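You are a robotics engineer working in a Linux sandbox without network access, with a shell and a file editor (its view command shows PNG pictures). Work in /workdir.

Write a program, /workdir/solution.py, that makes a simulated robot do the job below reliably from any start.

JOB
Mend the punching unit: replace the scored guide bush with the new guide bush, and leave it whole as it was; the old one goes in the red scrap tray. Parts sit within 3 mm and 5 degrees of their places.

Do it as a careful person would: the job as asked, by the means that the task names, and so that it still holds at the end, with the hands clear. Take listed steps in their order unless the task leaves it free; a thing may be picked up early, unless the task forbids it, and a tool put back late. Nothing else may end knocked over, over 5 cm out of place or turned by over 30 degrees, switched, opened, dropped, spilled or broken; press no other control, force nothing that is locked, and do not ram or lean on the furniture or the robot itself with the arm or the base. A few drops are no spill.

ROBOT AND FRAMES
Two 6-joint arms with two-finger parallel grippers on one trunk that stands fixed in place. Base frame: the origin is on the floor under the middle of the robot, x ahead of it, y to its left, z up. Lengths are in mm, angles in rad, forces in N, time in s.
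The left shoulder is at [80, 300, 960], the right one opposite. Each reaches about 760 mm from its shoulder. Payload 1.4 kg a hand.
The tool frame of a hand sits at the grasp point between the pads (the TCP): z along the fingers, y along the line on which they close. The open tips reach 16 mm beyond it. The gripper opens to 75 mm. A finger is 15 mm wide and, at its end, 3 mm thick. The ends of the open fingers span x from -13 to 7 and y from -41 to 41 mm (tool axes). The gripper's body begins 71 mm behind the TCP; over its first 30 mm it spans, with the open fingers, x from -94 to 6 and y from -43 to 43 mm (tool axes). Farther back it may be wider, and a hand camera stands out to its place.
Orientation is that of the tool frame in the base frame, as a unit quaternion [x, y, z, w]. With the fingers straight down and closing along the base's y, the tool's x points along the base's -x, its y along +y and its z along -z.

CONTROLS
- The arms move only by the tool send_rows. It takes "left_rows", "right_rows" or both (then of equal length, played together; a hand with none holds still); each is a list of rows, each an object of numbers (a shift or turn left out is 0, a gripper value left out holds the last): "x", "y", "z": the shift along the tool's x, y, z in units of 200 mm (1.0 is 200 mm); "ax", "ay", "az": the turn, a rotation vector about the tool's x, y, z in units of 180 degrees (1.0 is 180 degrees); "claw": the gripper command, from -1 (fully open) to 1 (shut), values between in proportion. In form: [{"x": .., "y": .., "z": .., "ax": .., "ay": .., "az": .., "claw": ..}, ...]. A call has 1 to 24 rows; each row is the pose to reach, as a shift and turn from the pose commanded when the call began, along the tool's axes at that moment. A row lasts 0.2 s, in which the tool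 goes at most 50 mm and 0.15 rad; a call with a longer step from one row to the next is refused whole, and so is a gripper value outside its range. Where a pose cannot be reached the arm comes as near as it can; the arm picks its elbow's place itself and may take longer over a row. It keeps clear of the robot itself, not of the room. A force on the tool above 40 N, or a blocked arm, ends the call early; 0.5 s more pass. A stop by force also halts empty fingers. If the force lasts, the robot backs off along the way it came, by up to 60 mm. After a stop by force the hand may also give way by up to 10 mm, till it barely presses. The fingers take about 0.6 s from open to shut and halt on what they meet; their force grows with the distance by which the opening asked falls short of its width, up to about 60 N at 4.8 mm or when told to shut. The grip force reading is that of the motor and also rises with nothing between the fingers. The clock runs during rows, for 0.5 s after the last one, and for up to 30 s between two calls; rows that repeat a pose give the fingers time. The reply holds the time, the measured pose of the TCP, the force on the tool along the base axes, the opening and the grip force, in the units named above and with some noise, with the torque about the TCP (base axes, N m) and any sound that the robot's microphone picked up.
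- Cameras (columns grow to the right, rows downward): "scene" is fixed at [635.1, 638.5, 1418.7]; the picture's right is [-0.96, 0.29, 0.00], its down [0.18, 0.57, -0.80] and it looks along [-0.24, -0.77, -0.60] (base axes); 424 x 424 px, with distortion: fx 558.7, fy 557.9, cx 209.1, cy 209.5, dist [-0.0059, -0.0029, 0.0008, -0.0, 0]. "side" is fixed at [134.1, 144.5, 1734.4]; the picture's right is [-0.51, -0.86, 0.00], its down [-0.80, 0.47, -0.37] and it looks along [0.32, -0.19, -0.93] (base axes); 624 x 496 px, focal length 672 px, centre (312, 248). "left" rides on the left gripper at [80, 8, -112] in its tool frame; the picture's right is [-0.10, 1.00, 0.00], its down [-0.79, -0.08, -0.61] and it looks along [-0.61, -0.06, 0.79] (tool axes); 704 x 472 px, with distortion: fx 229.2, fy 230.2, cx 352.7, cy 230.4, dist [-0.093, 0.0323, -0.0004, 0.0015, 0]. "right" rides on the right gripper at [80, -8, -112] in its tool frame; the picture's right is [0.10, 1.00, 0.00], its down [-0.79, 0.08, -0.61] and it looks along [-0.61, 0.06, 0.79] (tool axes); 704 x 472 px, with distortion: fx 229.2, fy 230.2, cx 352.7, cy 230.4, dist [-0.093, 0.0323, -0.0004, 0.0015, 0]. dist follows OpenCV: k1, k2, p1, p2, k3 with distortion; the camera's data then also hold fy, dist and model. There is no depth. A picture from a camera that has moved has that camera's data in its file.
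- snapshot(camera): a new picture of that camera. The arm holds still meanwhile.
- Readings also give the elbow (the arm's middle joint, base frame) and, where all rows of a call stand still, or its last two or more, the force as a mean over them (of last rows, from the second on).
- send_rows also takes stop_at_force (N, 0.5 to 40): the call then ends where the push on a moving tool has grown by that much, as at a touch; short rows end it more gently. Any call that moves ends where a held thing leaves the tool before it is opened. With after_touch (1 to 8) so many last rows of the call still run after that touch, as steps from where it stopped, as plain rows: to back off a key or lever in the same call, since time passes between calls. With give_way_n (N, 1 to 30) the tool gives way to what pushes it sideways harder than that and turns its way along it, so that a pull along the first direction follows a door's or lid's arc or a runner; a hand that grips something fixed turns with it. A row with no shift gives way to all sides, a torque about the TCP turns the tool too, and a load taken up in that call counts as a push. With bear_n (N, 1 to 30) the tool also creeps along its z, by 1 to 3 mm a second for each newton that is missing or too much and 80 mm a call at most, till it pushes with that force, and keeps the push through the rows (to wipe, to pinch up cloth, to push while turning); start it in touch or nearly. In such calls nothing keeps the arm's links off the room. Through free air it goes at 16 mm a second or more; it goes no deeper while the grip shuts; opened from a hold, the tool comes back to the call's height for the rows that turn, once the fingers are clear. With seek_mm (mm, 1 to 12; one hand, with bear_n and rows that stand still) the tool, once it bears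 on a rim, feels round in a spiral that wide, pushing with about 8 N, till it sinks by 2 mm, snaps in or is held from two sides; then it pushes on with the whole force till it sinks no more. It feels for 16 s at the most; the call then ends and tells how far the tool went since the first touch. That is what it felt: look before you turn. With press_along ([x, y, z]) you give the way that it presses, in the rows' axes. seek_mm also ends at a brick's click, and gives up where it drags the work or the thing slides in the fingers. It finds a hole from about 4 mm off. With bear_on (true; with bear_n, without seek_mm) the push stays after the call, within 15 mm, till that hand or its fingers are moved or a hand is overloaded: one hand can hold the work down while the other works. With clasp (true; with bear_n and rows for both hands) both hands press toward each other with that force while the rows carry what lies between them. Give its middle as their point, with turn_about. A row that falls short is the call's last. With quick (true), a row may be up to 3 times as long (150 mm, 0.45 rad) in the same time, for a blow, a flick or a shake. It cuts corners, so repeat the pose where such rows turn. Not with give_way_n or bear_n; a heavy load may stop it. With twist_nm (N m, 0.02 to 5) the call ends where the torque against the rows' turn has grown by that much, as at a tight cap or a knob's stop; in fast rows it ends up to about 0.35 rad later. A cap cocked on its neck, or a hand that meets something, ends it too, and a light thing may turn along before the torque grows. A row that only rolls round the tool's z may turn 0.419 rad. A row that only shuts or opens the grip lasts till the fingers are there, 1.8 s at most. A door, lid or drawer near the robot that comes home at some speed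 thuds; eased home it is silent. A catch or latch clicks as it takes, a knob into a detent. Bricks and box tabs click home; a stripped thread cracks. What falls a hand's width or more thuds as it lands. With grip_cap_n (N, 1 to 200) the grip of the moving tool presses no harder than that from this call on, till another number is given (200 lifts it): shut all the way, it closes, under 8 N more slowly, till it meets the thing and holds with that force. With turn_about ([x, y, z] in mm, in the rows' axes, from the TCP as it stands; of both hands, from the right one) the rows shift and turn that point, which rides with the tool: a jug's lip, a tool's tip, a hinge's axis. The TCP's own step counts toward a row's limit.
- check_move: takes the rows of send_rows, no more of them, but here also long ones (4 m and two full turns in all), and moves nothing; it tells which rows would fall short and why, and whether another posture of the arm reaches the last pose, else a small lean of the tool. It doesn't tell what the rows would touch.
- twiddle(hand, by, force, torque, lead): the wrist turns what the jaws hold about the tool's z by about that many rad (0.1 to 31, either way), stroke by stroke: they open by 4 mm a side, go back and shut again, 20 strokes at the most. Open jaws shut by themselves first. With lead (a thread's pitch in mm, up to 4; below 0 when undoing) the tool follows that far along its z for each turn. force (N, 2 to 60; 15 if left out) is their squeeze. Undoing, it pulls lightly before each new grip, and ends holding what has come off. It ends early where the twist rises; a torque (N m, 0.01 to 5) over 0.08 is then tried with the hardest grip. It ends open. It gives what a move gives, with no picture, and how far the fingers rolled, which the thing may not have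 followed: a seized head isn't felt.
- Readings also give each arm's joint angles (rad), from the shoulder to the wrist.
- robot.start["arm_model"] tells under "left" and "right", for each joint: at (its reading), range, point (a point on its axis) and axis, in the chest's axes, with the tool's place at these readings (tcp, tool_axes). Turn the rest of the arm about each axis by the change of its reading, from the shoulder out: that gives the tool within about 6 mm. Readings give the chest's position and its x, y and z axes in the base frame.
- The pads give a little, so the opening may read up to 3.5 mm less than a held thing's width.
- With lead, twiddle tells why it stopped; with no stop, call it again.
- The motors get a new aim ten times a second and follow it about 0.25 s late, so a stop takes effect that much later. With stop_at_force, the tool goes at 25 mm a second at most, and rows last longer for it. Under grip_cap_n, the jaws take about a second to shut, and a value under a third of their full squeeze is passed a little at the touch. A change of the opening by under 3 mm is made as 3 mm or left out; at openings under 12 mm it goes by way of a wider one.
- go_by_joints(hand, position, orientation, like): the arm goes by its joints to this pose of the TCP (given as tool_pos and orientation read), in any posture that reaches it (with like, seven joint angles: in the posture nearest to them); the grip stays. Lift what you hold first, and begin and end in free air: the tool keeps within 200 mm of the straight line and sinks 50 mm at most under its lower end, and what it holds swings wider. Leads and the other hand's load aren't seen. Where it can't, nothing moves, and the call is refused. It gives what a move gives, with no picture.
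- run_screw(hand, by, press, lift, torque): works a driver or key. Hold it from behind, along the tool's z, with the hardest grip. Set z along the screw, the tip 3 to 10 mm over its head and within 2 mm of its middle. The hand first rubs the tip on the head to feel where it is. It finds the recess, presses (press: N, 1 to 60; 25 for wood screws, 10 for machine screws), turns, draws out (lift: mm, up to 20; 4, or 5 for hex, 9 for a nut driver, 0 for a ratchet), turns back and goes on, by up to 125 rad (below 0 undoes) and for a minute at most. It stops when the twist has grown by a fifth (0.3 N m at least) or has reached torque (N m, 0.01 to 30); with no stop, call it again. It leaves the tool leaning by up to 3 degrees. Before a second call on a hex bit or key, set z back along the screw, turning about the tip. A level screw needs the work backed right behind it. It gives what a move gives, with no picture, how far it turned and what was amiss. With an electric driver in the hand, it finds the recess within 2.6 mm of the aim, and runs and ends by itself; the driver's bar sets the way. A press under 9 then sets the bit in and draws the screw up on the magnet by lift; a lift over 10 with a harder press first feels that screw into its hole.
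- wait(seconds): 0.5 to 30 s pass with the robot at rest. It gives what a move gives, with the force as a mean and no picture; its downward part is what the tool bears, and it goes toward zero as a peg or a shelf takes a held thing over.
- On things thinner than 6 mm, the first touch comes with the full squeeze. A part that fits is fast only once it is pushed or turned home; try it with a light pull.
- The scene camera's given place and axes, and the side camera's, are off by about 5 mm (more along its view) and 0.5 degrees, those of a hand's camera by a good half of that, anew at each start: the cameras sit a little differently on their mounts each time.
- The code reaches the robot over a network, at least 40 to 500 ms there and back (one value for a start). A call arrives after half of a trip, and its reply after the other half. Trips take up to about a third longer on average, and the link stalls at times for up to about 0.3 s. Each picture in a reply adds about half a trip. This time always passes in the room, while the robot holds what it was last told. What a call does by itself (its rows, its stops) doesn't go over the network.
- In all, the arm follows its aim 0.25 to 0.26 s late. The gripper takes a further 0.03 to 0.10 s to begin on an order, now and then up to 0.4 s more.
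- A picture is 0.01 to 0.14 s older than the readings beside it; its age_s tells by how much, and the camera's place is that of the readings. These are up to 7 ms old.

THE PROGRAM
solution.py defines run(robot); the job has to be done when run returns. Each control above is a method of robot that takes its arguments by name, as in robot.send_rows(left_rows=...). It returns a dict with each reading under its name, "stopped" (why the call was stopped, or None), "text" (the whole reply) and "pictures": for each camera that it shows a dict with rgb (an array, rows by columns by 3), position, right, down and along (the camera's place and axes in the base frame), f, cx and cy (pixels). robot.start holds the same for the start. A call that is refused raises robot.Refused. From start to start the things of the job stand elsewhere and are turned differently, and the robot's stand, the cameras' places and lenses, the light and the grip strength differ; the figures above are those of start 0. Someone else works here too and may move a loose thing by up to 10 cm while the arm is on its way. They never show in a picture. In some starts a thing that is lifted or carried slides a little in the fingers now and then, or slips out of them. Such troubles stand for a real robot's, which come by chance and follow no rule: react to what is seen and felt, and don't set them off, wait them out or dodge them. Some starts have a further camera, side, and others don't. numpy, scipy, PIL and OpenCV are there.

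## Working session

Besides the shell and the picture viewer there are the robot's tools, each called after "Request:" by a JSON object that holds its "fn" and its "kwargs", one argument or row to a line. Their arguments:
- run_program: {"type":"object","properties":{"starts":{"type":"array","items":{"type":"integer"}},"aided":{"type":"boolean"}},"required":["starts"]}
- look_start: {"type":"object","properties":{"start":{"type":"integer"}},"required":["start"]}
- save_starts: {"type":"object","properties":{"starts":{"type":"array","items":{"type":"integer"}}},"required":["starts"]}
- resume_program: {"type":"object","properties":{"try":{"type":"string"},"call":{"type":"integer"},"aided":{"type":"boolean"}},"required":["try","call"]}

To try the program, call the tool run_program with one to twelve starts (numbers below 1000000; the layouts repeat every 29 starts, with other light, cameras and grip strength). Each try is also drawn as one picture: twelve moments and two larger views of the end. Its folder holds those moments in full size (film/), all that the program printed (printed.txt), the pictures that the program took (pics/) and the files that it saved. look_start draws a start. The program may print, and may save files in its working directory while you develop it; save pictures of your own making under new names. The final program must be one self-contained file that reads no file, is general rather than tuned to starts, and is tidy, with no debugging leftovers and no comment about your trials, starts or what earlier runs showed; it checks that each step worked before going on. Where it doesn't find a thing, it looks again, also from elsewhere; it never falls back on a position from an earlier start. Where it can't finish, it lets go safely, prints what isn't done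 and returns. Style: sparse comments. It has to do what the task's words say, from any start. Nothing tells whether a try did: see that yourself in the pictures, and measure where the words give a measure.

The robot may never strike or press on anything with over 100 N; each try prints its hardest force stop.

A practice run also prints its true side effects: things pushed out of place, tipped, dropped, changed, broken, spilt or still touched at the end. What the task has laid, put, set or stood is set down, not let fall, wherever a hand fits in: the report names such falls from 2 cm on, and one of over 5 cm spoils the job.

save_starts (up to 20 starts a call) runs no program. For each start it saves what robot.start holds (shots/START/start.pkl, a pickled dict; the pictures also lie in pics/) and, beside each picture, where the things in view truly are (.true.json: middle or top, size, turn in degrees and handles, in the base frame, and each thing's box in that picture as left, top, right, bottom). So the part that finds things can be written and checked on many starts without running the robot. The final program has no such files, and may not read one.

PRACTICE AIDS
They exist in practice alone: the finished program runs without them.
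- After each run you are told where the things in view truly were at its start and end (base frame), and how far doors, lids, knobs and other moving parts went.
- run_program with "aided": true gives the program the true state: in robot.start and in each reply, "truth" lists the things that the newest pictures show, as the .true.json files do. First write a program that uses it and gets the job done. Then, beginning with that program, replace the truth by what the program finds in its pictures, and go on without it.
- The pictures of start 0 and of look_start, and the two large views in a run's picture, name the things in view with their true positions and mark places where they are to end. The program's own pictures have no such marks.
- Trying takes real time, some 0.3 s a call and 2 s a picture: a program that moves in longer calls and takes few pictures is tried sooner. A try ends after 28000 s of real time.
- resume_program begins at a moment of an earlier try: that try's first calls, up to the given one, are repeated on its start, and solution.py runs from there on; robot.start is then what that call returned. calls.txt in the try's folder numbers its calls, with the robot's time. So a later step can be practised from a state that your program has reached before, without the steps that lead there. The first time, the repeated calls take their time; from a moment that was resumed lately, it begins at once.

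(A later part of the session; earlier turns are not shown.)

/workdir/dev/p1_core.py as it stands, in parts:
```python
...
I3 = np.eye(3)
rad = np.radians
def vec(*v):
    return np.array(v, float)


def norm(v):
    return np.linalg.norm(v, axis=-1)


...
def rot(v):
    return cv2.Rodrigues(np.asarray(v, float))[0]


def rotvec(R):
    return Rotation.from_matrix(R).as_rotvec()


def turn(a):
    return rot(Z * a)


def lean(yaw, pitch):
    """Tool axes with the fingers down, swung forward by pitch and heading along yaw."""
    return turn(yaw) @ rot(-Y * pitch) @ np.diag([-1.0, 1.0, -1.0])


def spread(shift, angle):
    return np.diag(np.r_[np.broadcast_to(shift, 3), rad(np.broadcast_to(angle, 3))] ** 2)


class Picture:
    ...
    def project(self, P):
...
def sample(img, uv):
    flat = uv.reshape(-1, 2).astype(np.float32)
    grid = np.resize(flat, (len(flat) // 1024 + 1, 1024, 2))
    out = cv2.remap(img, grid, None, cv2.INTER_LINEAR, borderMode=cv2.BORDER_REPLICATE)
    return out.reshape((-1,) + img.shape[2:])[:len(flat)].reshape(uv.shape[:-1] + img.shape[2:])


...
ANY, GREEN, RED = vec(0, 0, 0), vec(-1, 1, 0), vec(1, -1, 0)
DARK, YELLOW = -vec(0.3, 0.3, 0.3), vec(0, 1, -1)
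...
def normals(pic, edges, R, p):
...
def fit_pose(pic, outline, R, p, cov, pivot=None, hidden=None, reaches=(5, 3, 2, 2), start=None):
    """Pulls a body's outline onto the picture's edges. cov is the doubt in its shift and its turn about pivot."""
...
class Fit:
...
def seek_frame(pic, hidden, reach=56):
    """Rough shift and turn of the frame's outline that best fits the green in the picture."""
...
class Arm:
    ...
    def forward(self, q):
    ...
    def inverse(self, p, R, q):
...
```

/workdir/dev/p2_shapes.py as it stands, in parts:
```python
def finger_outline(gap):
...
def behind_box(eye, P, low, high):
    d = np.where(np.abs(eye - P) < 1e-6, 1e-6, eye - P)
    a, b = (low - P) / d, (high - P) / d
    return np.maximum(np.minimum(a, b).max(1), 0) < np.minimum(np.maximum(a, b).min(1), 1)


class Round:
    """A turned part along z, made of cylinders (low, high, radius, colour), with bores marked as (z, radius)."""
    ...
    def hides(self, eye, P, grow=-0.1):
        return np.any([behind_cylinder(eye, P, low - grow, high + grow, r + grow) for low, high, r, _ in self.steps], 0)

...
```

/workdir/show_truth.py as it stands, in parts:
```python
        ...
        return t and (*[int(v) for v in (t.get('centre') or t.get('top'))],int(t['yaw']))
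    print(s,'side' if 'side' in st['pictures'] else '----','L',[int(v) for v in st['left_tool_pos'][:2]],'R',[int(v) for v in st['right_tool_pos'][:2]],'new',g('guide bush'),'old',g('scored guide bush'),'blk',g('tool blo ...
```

View /tmp/v.png

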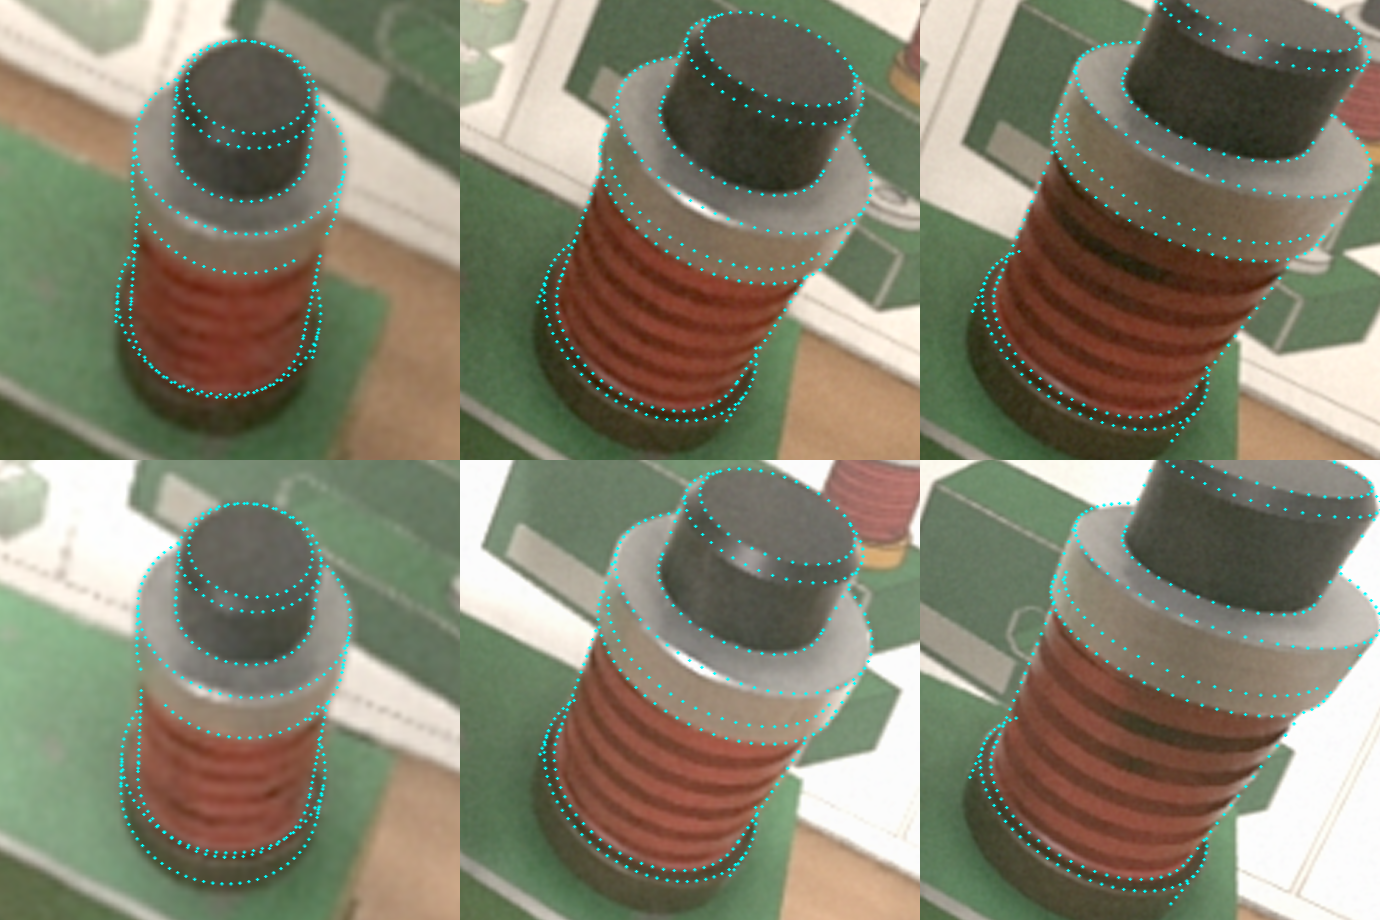

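```bash
cd /workdir && cat > dev/h1.py <<'E'


import pickle
LOG=[]
BUSH = Round([(0, 38, 12, ANY), (38, 48, 18, ANY), (48, 55, 7.5, ANY)], [(55, 5.5)])
SPRING = Round([(0, 34, 15.8, RED)], [(34, 8.5)])
PUNCH = Round([(0, 80, 5, ANY), (80, 90, 17, ANY), (90, 102.5, 11, DARK), (102.5, 104, 9.5, DARK)])

class Hand:
    def __init__(self, robot, side):
        self.robot, self.side = robot, side
        self.arm = Arm(robot.start["arm_model"][side], vec(*robot.start["chest position"]))
        self.shoulder = self.arm.points[0]
        self.take(robot.start)
        self.aim_p, self.aim_R = self.p.copy(), self.R.copy()
        pic = Picture(robot.start["pictures"][side])
        self.cam_R, self.cam_t = self.R.T @ pic.R, self.R.T @ (pic.t - self.p)
        self.mount = Fit(I3, np.zeros(3), np.zeros(6), spread(3.5, 0.3), 0, 0)
        self.origin, self.error = np.zeros(3), np.zeros(7)
        self.doubt = np.diag(np.r_[[15.0] * 3, rad([4, 4, 4, 4])] ** 2)
        self.last_look = self.p.copy()
        self.held=None; self.things=[]
        self.calibrate(pic)

    def calibrate(self,pic):
        pic.R,pic.t=self.cam_R,self.cam_t
        E=finger_outline(74.85)
        start=None
        if self.mount.count==0:
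            g=cv2.GaussianBlur(np.log(pic.img.mean(2)+10),(0,0),1)
            _,_,n=normals(pic,E,I3,np.zeros(3))
            S=np.mgrid[-10:11:2,-10:11,-9:10:3].reshape(3,-1).T
            uv=pic.project(E[:,:3]+S[:,None])
            start=np.r_[S[(sample(g,uv-2*n)-sample(g,uv+2*n)).mean(1).argmax()],0,0,0.]
        f=fit_pose(pic,lambda eye:E,self.mount.R,self.mount.p,self.mount.cov,None,None,(4,2,2) if start is not None else (2,2),start)
        if f.share>0.7: self.mount=f
        LOG.append(('mount',f.p,rotvec(f.R),f.share))

    def take(self, reply):
        self.reply = reply
        self.p = vec(*reply[self.side + "_tool_pos"])
        self.R = Rotation.from_quat(reply[self.side + "_orientation"]).as_matrix()
        self.q = vec(*reply[self.side + "_joint angles"])[self.arm.keep]
        self.force = vec(*reply[self.side + "_ft_force"])
        self.gap = reply[self.side + "_finger_gap"]

    def swing(self, p):
        return turn(np.arctan2(p[1] - self.shoulder[1], p[0] - self.shoulder[0]))

    def to_world(self, p, R, error=None):
        e = self.error if error is None else error
        A, W = self.swing(p), turn(-e[6])
        return W @ (p + A @ e[:3] - self.origin), W @ rot(A @ e[3:6]) @ R

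    def to_read(self, p, R):
        W = turn(self.error[6])
        true = W @ p + self.origin
        A = self.swing(true - self.swing(true) @ self.error[:3])
        return true - A @ self.error[:3], rot(-A @ self.error[3:6]) @ W @ R

    def pose(self):
        return self.to_world(self.p, self.R)

    def heading(self, p):
        d = p - self.to_world(self.shoulder, I3, self.error * [0, 0, 0, 0, 0, 0, 1])[0]
        return np.arctan2(d[1], d[0])

    def send(self, poses, claw=None, **options):
        for i in range(0, len(poses), 24):
            rows = []
            for p, R in poses[i:i + 24]:
                shift, twist = self.aim_R.T @ (p - self.aim_p) / 200, rotvec(self.aim_R.T @ R) / np.pi
                rows.append(dict(zip(("x", "y", "z", "ax", "ay", "az"), map(float, np.r_[shift, twist]))))
                if claw is not None:
                    rows[-1]["claw"] = float(claw)
            self.take(self.robot.send_rows(**{self.side + "_rows": rows}, **options))
            self.aim_p, self.aim_R = p, R
            LOG.append(('send',self.side,self.reply,p,R,self.pose()))
            if self.reply['stopped'] or 'out of reach' in self.reply['text']:
                print('STOP',self.reply['stopped'],[l for l in self.reply['text'].split('\n') if 'out of reach' in l])
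                self.aim_p, self.aim_R = self.p.copy(), self.R.copy()
                return False
        return True

    def path(self, p, R, step=25.0, start=None):
        p0, R0 = start or (self.aim_p, self.aim_R)
        twist = rotvec(R @ R0.T)
        n = int(max(1, np.ceil(norm(p - p0) / step), np.ceil(norm(twist) / 0.1)))
        return [(p0 + (p - p0) * k / n, rot(twist * k / n) @ R0) for k in range(1, n + 1)]

    def move(self, p, R, step=25.0, **options):
        return self.send(self.path(*self.to_read(p, R), step), **options)

    def shift(self, d, step=5.0, **options):
        return self.send(self.path(self.aim_p+turn(self.error[6])@d,self.aim_R,step),**options)

    def jaws(self,gap,**options):
        return self.send([(self.aim_p,self.aim_R)]*2,claw=1-gap/37.5,**options)

    def shake(self,p,R,size=0.022,n=16):
        q,_=self.arm.inverse(p,R,self.q); a,A,_=self.arm.forward(q)
        out=[]
        for i in range(n+1):
            b,B,_=self.arm.forward(q+(-1)**i*size*(1-i/n)*vec(1,1,-1,-1,1,1))
            out.append((p+b-a,B@A.T@R))
        return out

    def align(self,goal,tol=0.6,tag='align'):
        """goal() gives the wanted TCP pose."""
        p,R=self.to_read(*goal())
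        for k in range(5):
            self.send(self.path(p,R)+self.shake(p,R))
            pic=self.look(tag=tag)
            P,Q=goal(); d=P-pic.tcp; r=rotvec(Q@pic.axes.T)
            tipd=d if self.held is None else d+(Q-pic.axes)@self.held[2]
            LOG.append(('align',tag,tipd,np.degrees(r)))
            if norm(tipd[:2])<tol and abs(d[2])<3 and norm(r[:2])<rad(0.8): break
            W=turn(self.error[6]); g=1 if k==0 else 0.7
            p=self.aim_p+W@d*g*vec(1,1,0.6); R=rot(W@r*g)@self.aim_R

    def look(self, tag=''):
        raw = self.robot.snapshot(camera=self.side)
        pic = Picture(raw["pictures"][self.side])
        R = pic.R @ self.cam_R.T
        p = pic.t - R @ self.cam_t
        if self.gap>74 and sum(l[0]=='mount' for l in LOG)<7: self.calibrate(pic)
        mR,mt=self.mount.R.T@self.cam_R,self.mount.R.T@(self.cam_t-self.mount.p)
        hf=None
        if self.held:
            shape,hR,hp=self.held
            pic.R,pic.t=mR,mt
            hf=fit_pose(pic,shape.outline,hR,hp,spread((1,.4,1),(.5,1.5,.5)),vec(0,0,11),None,(5,3,2,2))
            if hf.share>0.5: self.held=(shape,hf.R,hf.p)
        moved = norm(p - self.last_look)
        self.last_look = p
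        self.doubt += np.diag(np.r_[[1.2 + 0.02 * moved] * 3, rad([0.15 + 0.004 * moved] * 3), 0] ** 2)

        def place(error):
            tcp, axes = self.to_world(p, R, error)
            pic.R, pic.t = axes @ mR, tcp + axes @ mt
            pic.tcp, pic.axes = tcp, axes
            return tcp, axes

        steps = np.diag([1e-2] * 3 + [1e-4] * 4)
        near = [place(self.error + h) for h in steps]
        tcp, axes = place(self.error)
        H = -np.column_stack([np.r_[a - tcp, rotvec(A @ axes.T)] / h.sum() for (a, A), h in zip(near, steps)])
        cov = H @ self.doubt @ H.T
        def hid(P):
            out=np.zeros(len(P),bool)
            for s,q in self.things: out|=s.hides(pic.t-q,P-q,1.5)
            T=(P-pic.tcp)@pic.axes
            for s in(-1,1):
                for lo,hi in(((-8,0,-14),(8,8,16)),((-60,0,-60),(8,20,-14))):
                    a,b=vec(lo[0],s*(self.gap/2+lo[1]-1),lo[2]),vec(hi[0],s*(self.gap/2+hi[1]),hi[2])
                    out|=behind_box(mt,T,np.minimum(a,b),np.maximum(a,b))
            if self.held:
                s,hR,hp=self.held; out|=s.hides((mt-hp)@hR,(T-hp)@hR,1.5)
            return out
        fit = fit_pose(pic, frame_outline, I3, np.zeros(3), cov, tcp, hid, (7, 4, 2, 2))
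        if fit.share < 0.75:
            for R1, p1 in seek_frame(pic, hid):
                start = np.r_[p1 - tcp + R1 @ tcp, rotvec(R1)]
                other = fit_pose(pic, frame_outline, I3, np.zeros(3), cov, tcp, hid, (8, 5, 3, 2, 2), start)
                fit = other if other.count > fit.count else fit
        if fit.share > 0.6:
            K = self.doubt @ H.T @ np.linalg.inv(cov)
            want = tcp - fit.R.T @ fit.x[:3], fit.R.T @ axes
            for _ in range(3):
                a, A = place(self.error)
                self.error = self.error - K @ np.r_[want[0] - a, rotvec(want[1] @ A.T)]
            self.doubt = self.doubt - K @ (cov - fit.cov) @ K.T
        place(self.error)
        LOG.append(('look',tag,raw,self.reply,dict(R=pic.R,t=pic.t,tcp=pic.tcp,axes=pic.axes,share=fit.share,count=fit.count,x=fit.x,error=self.error.copy(),p=p,Rr=R,aim=self.aim_p.copy(),gap=self.gap,mR=mR,mt=mt,
            held=None if not self.held else (self.held[1],self.held[2],hf.share))))
        pic.fit=fit
        return pic
E
cat > dev/e4.py <<'E'
def run(robot):
    try: go(robot)
    finally: pickle.dump(LOG,open('log.pkl','wb'))
def go(robot):
    L=Hand(robot,'left'); H=Hand(robot,'right')
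    L.send(L.path(vec(290,400,1040),lean(0.3,0.1)))
    O=H.origin=vec(483,-122,740)
    H.things=[(PUNCH,vec(0,0,46)),(SPRING,vec(0,0,92)),(BUSH,vec(0,0,44))]
    def at(p,pitch=20,yaw=0): 
        p=vec(*p); return p,lean(H.heading(p)+rad(yaw),rad(pitch))
    H.move(*at((-30,20,220))); H.look(tag='first')
    H.move(*at((-40,-50,210),10)); H.look(tag='second')
    truth={t['name']:t for t in LOG[-1][2]['truth']}
    def pick(shape,base,level,pitch,tag):
        R=lean(H.heading(base),rad(pitch)); p=base+Z*(level+5.5*np.sin(rad(pitch)))-R@vec(1.5,0,16)
        top=max(base[2]+shape.high+25,175)
        H.move(vec(p[0],p[1],max(top,H.pose()[0][2])),R,claw=-1); H.move(p+Z*30,R); H.look(tag=tag+'_above')
        H.align(lambda:(p+Z*8,R),1.0,tag+'_align')
        for k in range(4):
            dz=p[2]-H.pose()[0][2]
            if dz>-1: break
            H.shift(Z*(dz-(3 if k==0 else 0)),3)
        pic=H.look(tag=tag+'_down')
        H.jaws(0); 
        H.things=[t for t in H.things if not(t[0] is shape and norm(t[1]-base)<5)]
        pic=H.look(tag=tag+'_shut')
        hp=pic.axes.T@(base-pic.tcp); H.held=(shape,pic.axes.T,hp); H.look(tag=tag+'_shut2')
        return pitch
    def lift(dz,tag):
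        for d in [8,8,12]+[20]*int(np.ceil((dz-28)/20)):
            H.shift(Z*d,5); H.look(tag=tag+'_lift')
    def put(goal,depth,pitch,tag,over=10):
        shape=H.held[0]
        def want(h):
            _,hR,hp=H.held
            R=lean(H.heading(goal),rad(pitch)); a=R@hR[:,2]; R=rot(np.cross(a,Z))@R
            return goal+Z*h-R@hp,R
        p,R=want(10); z=H.pose()[0][2]
        H.move(vec(p[0],p[1],max(z,p[2])),R,15); H.look(tag=tag+'_over')
        H.align(lambda:want(8),0.6,tag+'_align')
        for d in [5,5,5]+([] if depth<5 else [5]+[10]*int(np.ceil((depth-5)/10))):
            H.shift(-Z*d,2.5); H.look(tag=tag+'_down')
        H.shift(-Z*5,2.5); H.look(tag=tag+'_end')
        H.jaws(60); H.held=None; H.things.append((shape,goal-Z*depth)); H.look(tag=tag+'_open')
        H.shift(Z*30,8); H.look(tag=tag+'_left')
        p,R=H.pose(); H.move(vec(p[0],p[1],190),R,claw=-1); H.look(tag=tag+'_up')
    hole=vec(*truth['tool block']['centre'])-O+vec(33.7,0,15)
    pick(PUNCH,vec(0,0,46),81,20,'punch'); lift(105,'punch')
    put(hole,80,20,'block')
    pick(SPRING,vec(0,0,92),12,20,'spring'); lift(28,'spring')
    put(vec(0,105,82),0,20,'park')
    H.move(*at((20,0,150),15)); H.look(tag='spigot')
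    pick(BUSH,vec(0,0,44),39.5,28,'old'); lift(100,'old')
    put(vec(-20,200,4),0,28,'tray')
    H.move(*at((-20,30,200))); H.look(); H.move(*at((20,0,150),15)); H.look(tag='seat'); H.move(*at((0,0,115),15)); H.look(tag='seat');  H.move(*at((0,0,180),15))
    new=vec(*truth['guide bush']['centre'])-O; new[2]=0
    pick(BUSH,new,35,20,'new'); lift(110,'new')
    put(vec(0,0,82),38,20,'seat')
    pick(SPRING,vec(0,105,82),12,20,'spring2'); lift(28,'spring2')
    put(vec(0,0,99),7,20,'spigot')
    pick(PUNCH,hole-Z*80,81,20,'punch2'); lift(200,'punch2')
    put(vec(0,0,126),80,20,'bore')
E
cat dev/p1_core.py dev/p2_shapes.py dev/h1.py dev/e4.py > solution.py; python3 -c "import solution"
```

```text
(no output)
```

Request:
{"fn": "run_program", "kwargs": {
  "starts": [0],
  "aided": true
}}

```text
start 0: the program ran to its end; ended at 419 s after 380 calls; force stops 0; side effects: none; picture: runs/007_start0/film.png
truly, at the start (base frame, mm): guide bush middle [415.0, -159.0, 767.0], turned -17.0 degrees; stripper spring middle [483.0, -122.0, 849.0], turned -90.0 degrees; spring collar middle [483.0, -122.0, 871.0], turned -90.0 degrees; headed punch middle [483.0, -122.0, 838.0], turned -90.0 degrees; scored guide bush middle [483.0, -122.0, 811.0], turned -90.0 degrees; red scrap tray top [473.0, 100.0, 744.0], turned -90.0 degrees; blue plug gauge middle [425.0, 297.0, 773.0], turned -90.0 degrees; green plug gauge middle [449.0, 253.0, 773.0], turned -90.0 degrees; white plug gauge middle [473.0, 297.0, 773.0], turned -90.0 degrees; tool block middle [463.0, -215.0, 755.0], turned -90.0 degrees; red plug gauge middle [497.0, 253.0, 773.0], turned -90.0 degrees; gauge block middle [473.0, 275.0, 751.0], turned -90.0 degrees; yellow plug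 gauge middle [521.0, 297.0, 773.0], turned -90.0 degrees; punching unit frame middle [483.0, -66.0, 781.0], turned -90.0 degrees; stamped bracket middle [417.0, 470.0, 751.0], turned -90.0 degrees; scrap tray middle [473.0, 100.0, 754.0], turned -90.0 degrees
truly, at the end (base frame, mm): guide bush middle [414.0, -148.0, 769.0], turned -25.0 degrees; stripper spring middle [531.0, 36.0, 755.0], turned 9.0 degrees; spring collar middle [487.0, -216.0, 775.0], turned -103.0 degrees; headed punch middle [498.0, -110.0, 792.0], turned -88.0 degrees; scored guide bush middle [453.0, 39.0, 791.0], turned -66.0 degrees; red scrap tray top [473.0, 104.0, 744.0], turned -89.0 degrees; punching unit frame middle [468.0, -70.0, 781.0], turned -100.0 degrees; tool block middle [460.0, -215.0, 755.0], turned -90.0 degrees; leaflet middle [678.0, -166.0, 873.0], turned -92.0 degrees; scrap tray middle [473.0, 104.0, 754.0], turned -89.0 degrees; blue plug gauge middle [425.0, 297.0, 773.0], turned -90.0 degrees; stamped bracket middle [417.0, 470.0, 751.0], turned -90.0 degrees; white plug gauge middle [473.0, 297.0, 773.0], turned -90.0 degrees; green plug gauge middle [449.0, 253.0, 773.0], turned -90.0 degrees; red plug gauge middle [497.0, 253.0, 773.0], turned -90.0 degrees; gauge block middle [473.0, 275.0, 751.0], turned -90.0 degrees
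STOP None ["right hand out of reach, approached as far as the arm can: row 14 (row 14: the arm can't take that pose from this posture; short by 6.0 mm and 0.017 rad)"]
STOP None ["right hand out of reach, approached as far as the arm can: row 1 (row 1: the arm can't take that pose from this posture; short by 17.0 mm and 0.035 rad)"]
STOP None ["right hand out of reach, approached as far as the arm can: row 1 (row 1: the arm can't take that pose from this posture; short by 18.0 mm and 0.052 rad)"]
STOP None ["right hand out of reach, approached as far as the arm can: row 1 (row 1: the arm can't take that pose from this posture; short by 13.0 mm and 0.035 rad)"]
STOP None ["right hand out of reach, approached as far as the arm can: row 1 (row 1: the arm can't take that pose from this posture; short by 14.0 mm and 0.035 rad)"]
STOP None ["right hand out of reach, approached as far as the arm can: row 1 (row 1: the arm can't take that pose from this posture; short by 12.0 mm and 0.035 rad)"]
STOP None ["right hand out of reach, approached as far as the arm can: row 1 (row 1: the arm can't take that pose from this posture; short by 20.0 mm and 0.0 rad)"]
```

View /workdir/runs/007_start0/film.png

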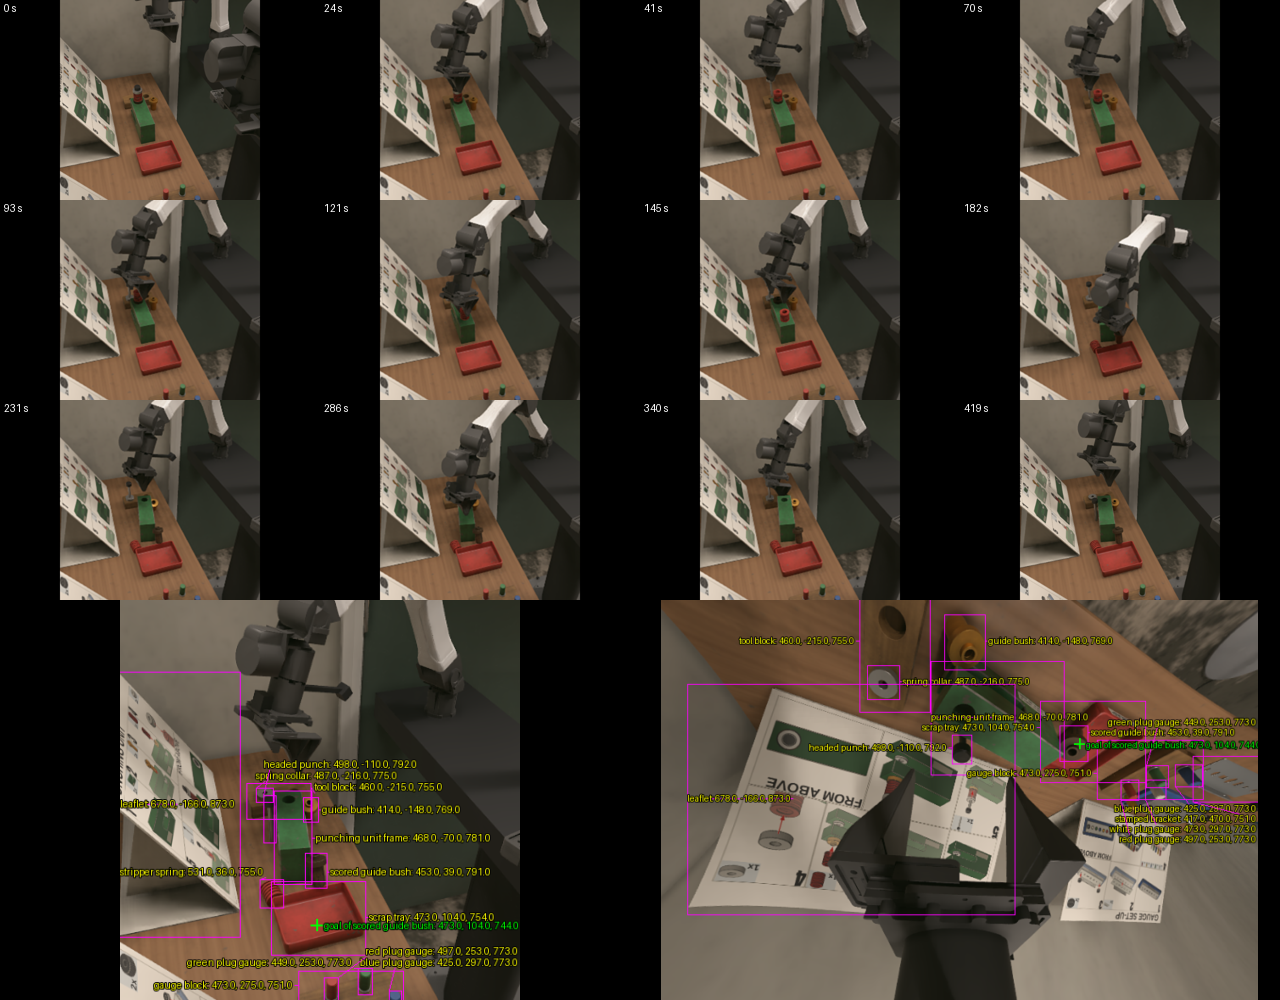

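```bash
cd /workdir && cat > dev/show.py <<'E'
import sys,pickle,numpy as np
np.set_printoptions(precision=1,suppress=True,linewidth=200,formatter={'float':lambda x:f'{x:6.1f}'})
L=pickle.load(open(sys.argv[1]+'/log.pkl','rb')); a,b=int(sys.argv[2]),int(sys.argv[3])
k=-1
for l in L:
    if l[0]=='look':
        k+=1
        if not a<=k<b: continue
        d=l[4]; r=l[3]; s='right' if 'right' in l[2]['pictures'] else 'left'
        t=f"{k:3d} {l[1]:13s} {d['share']:.2f} tcp{d['tcp']} lag{d['p']-d['aim']} F{np.array(r[s+'_ft_force'])} g{d['gap']:.1f}"
        if d['held']:
            hR,hp,sh=d['held']; t+=f" tip{d['tcp']+d['axes']@hp} tilt{np.degrees((d['axes']@hR[:,2])[:2])} {sh:.2f}"
        print(t.replace('[ ','[').replace('  ',' '))
E
python3 dev/show.py runs/007_start0 0 45
```

```text
 0 first     0.98 tcp[-31.4  11.5 219.8] lag[ -1.9  -4.9  1.9] F[ -5.1  -3.5  -2.6] g74.9
 1 second    0.94 tcp[-36.6 -46.6 214.0] lag[ 1.3  1.2  3.8] F[ -4.8  -0.9  -2.6] g74.9
 2 punch_above  0.97 tcp[ -3.1  -3.2 183.7] lag[ 1.8  0.1  9.0] F[ 1.8  0.0  1.6] g74.9
 3 punch_align  0.97 tcp[ -5.0  0.3 152.0] lag[ -0.6  0.5  -0.5] F[ -1.0  -0.3  -1.1] g74.9
 4 punch_align  0.97 tcp[ -4.2  -2.4 150.2] lag[ -1.1  -0.5  -2.5] F[ -1.9  -1.1  -1.0] g74.9
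 5 punch_down  0.98 tcp[ -2.4  -1.5 145.6] lag[ 0.9  0.6  8.0] F[ 2.9  1.8  0.4] g74.9
 6 punch_shut  0.97 tcp[ -2.0  -1.4 145.4] lag[ 1.3  0.5  7.6] F[ -1.4  -0.8  2.2] g32.7
 7 punch_shut2  0.98 tcp[ -2.0  -1.3 145.4] lag[ 1.3  0.5  7.6] F[ -1.4  -0.8  2.2] g32.7 tip[ -0.5  -0.1  44.1] tilt[ 1.6  0.6] 0.68
 8 punch_lift  0.96 tcp[ -2.1  -1.3 145.6] lag[ 1.1  0.7  0.0] F[ -2.8  -0.3  -1.5] g32.7 tip[ -0.5  -0.3  43.9] tilt[ 1.9  0.8] 0.69
 9 punch_lift  0.96 tcp[ -3.0  -1.8 149.6] lag[ 0.3  0.3  -3.8] F[ -4.4  -1.9  -3.1] g32.7 tip[ -2.9  -1.8  48.2] tilt[ 2.7  1.4] 0.67
 10 punch_lift  0.98 tcp[ -3.1  -1.9 158.2] lag[ 0.1  0.3  -6.9] F[ -2.6  -1.2  -4.0] g32.7 tip[ -5.6  -2.5  57.1] tilt[ 4.0  1.6] 0.69
 11 punch_lift  0.97 tcp[ -3.7  -2.2 172.4] lag[ -0.6  -0.0 -12.6] F[ -1.3  -0.8  -3.8] g32.7 tip[ -5.7  -2.9  71.3] tilt[ 3.7  1.6] 0.68
 12 punch_lift  0.96 tcp[ -5.0  -3.1 192.2] lag[ -2.0  -0.5 -12.5] F[ 0.6  0.0  -3.3] g32.7 tip[ -9.2  -5.1  91.3] tilt[ 4.9  2.4] 0.69
 13 punch_lift  0.97 tcp[ -4.9  -3.2 212.8] lag[ -2.0  -1.1 -11.6] F[ -1.7  -0.2  -3.0] g32.7 tip[ -9.3  -4.6 111.5] tilt[ 5.2  2.2] 0.78
 14 punch_lift  0.97 tcp[ -4.8  -3.6 239.1] lag[ -2.5  -1.4  -5.3] F[ -5.8  -2.3  -5.2] g32.7 tip[ -9.5  -4.8 137.4] tilt[ 5.5  2.2] 0.80
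 15 block_over  0.97 tcp[ 5.3 -92.8 227.0] lag[ -3.1  -0.3 -12.1] F[ 2.5  0.5  -0.4] g32.7 tip[ 13.5 -89.9 124.9] tilt[ -1.4  -0.7] 0.86
 16 block_align  0.97 tcp[ 3.0 -95.4 138.1] lag[ -3.5  -0.6  -4.4] F[ 1.2  0.9  -1.8] g32.7 tip[ 7.3 -94.5  35.8] tilt[ 0.9  0.4] 0.87
 17 block_align  0.99 tcp[ 5.5 -95.6 136.6] lag[ -6.0  -0.9  -7.2] F[ 0.0  0.2  -3.0] g32.7 tip[ 11.1 -94.2  34.5] tilt[ 0.0  0.1] 0.87
 18 block_align  0.98 tcp[ 8.5 -95.0 140.0] lag[ -4.9  -0.9  -5.3] F[ -0.2  0.1  -2.2] g32.7 tip[ 13.9 -93.9  37.8] tilt[ 0.3  0.3] 0.89
 19 block_align  0.98 tcp[ 8.2 -94.8 139.3] lag[ -4.6  -0.5  -6.2] F[ -0.4  -0.5  -2.5] g32.7 tip[ 13.7 -93.6  37.0] tilt[ 0.2  0.2] 0.87
 20 block_align  0.97 tcp[ 7.3 -93.7 138.3] lag[ -5.2  0.1  -7.6] F[ 2.5  0.4  -1.7] g32.7 tip[ 12.8 -92.0  36.0] tilt[ 0.2  -0.1] 0.87
 21 block_down  0.98 tcp[ 7.9 -93.6 137.0] lag[ -4.3  -0.2  -3.8] F[ 5.1  0.8  0.5] g32.7 tip[ 13.8 -91.8  34.8] tilt[ 0.0  -0.1] 0.88
 22 block_down  0.99 tcp[ 9.4 -93.2 135.3] lag[ -2.9  -0.2  -0.9] F[ 0.6  0.5  -0.5] g32.7 tip[ 16.3 -91.4  33.1] tilt[ -0.5  -0.1] 0.88
 23 block_down  0.98 tcp[ 9.0 -93.3 131.9] lag[ -3.2  0.3  0.7] F[ -0.7  0.4  0.0] g32.7 tip[ 16.2 -91.4  30.0] tilt[ -0.8  -0.1] 0.86
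 24 block_down  1.00 tcp[ 9.4 -93.3 128.5] lag[ -3.1  0.2  2.4] F[ 1.0  0.0  0.4] g32.7 tip[ 15.1 -92.0  26.6] tilt[ 0.0  0.1] 0.87
 25 block_down  0.99 tcp[ 8.9 -93.5 118.4] lag[ -3.5  -0.3  2.1] F[ 1.5  0.0  0.8] g32.7 tip[ 16.1 -91.4  16.5] tilt[ -0.9  -0.3] 0.77
 26 block_down  0.98 tcp[ 9.2 -93.4 107.9] lag[ -3.1  -0.5  1.7] F[ -0.5  -0.1  1.0] g32.7 tip[ 17.0 -91.4  5.9] tilt[ -1.2  -0.2] 0.78
 27 block_down  0.99 tcp[ 12.0 -92.9 101.0] lag[ -0.5  0.6  4.8] F[ -0.1  -0.3  1.1] g32.7 tip[ 18.2 -91.6  -0.7] tilt[ -0.3  0.2] 0.55
 28 block_down  0.99 tcp[ 11.9 -93.0  91.8] lag[ -0.5  0.1  5.7] F[ -0.5  0.4  1.4] g32.7 tip[ 18.5 -91.6  -9.9] tilt[ -0.6  0.1] 0.49
 29 block_down  0.98 tcp[ 11.9 -92.9  81.6] lag[ -0.5  -0.4  5.8] F[ 0.4  0.6  0.9] g32.7 tip[ 18.6 -91.4 -20.1] tilt[ -0.6  0.1] 0.48
 30 block_down  0.97 tcp[ 12.2 -92.9  71.5] lag[ -0.6  0.1  5.5] F[ 0.1  0.8  1.1] g32.7 tip[ 18.6 -91.2 -30.2] tilt[ -0.5  0.0] 0.47
 31 block_down  0.94 tcp[ 12.1 -92.8  61.1] lag[ -0.6  -0.2  5.4] F[ -0.2  0.8  0.1] g32.7 tip[ 18.5 -91.2 -40.6] tilt[ -0.4  0.0] 0.44
 32 block_down  0.93 tcp[ 12.1 -92.7  51.2] lag[ -0.8  0.2  5.6] F[ -0.5  0.2  -0.1] g32.7 tip[ 18.2 -91.0 -50.6] tilt[ -0.2  0.0] 0.41
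 33 block_end   0.93 tcp[ 12.5 -92.4  49.8] lag[ -0.4  0.2  8.9] F[ -1.6  0.5  4.4] g32.7 tip[ 18.7 -90.7 -51.9] tilt[ -0.3  -0.0] 0.41
 34 block_open  0.93 tcp[ 12.6 -92.3  49.8] lag[ -0.5  0.7  9.4] F[ 1.0  -1.0  0.6] g59.7
 35 block_left  0.94 tcp[ 8.6 -93.5  59.8] lag[ -3.6  -1.0  -9.9] F[ 2.0  -0.2  -2.3] g59.7
 36 block_up   0.98 tcp[ 8.7 -93.4 178.8] lag[ -0.4  -0.8 -10.8] F[ -1.3  0.0  -1.6] g74.6
 37 spring_above 0.97 tcp[ -1.8  -6.9 159.6] lag[ 1.6  -1.8  7.5] F[ 3.6  0.6  1.6] g74.6
 38 spring_align 0.98 tcp[ -4.1  -0.8 129.7] lag[ 0.8  -0.6  -0.0] F[ -0.9  -0.4  -0.6] g74.6
 39 spring_down  0.98 tcp[ -3.0  -0.2 121.8] lag[ 1.7  0.3  8.0] F[ 1.3  0.6  1.7] g74.6
 40 spring_shut  0.97 tcp[ -2.7  -0.4 121.9] lag[ 2.1  0.3  8.0] F[ 0.7  0.6  2.0] g30.4
 41 spring_shut2 0.98 tcp[ -2.6  -0.4 121.9] lag[ 2.1  0.3  8.0] F[ 0.7  0.6  2.0] g30.4 tip[ 0.7  1.1  91.5] tilt[ -0.9  -0.3] 0.87
 42 spring_lift  0.99 tcp[ -2.8  -0.5 121.9] lag[ 2.1  -0.4  0.3] F[ -2.6  -0.9  -0.8] g30.4 tip[ 0.8  1.1  91.3] tilt[ -1.0  -0.3] 0.90
 43 spring_lift  0.99 tcp[ -2.9  -0.6 124.8] lag[ 1.8  0.3  -4.5] F[ -1.9  -0.5  -1.8] g30.4 tip[ 0.3  0.7  94.3] tilt[ -0.8  0.1] 0.87
 44 spring_lift  0.97 tcp[ -7.3  -2.6 132.2] lag[ -2.0  -2.4  -8.8] F[ -0.3  -0.2  -2.1] g30.4 tip[ -4.5  -1.6 101.4] tilt[ 0.7  0.8] 0.89
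```

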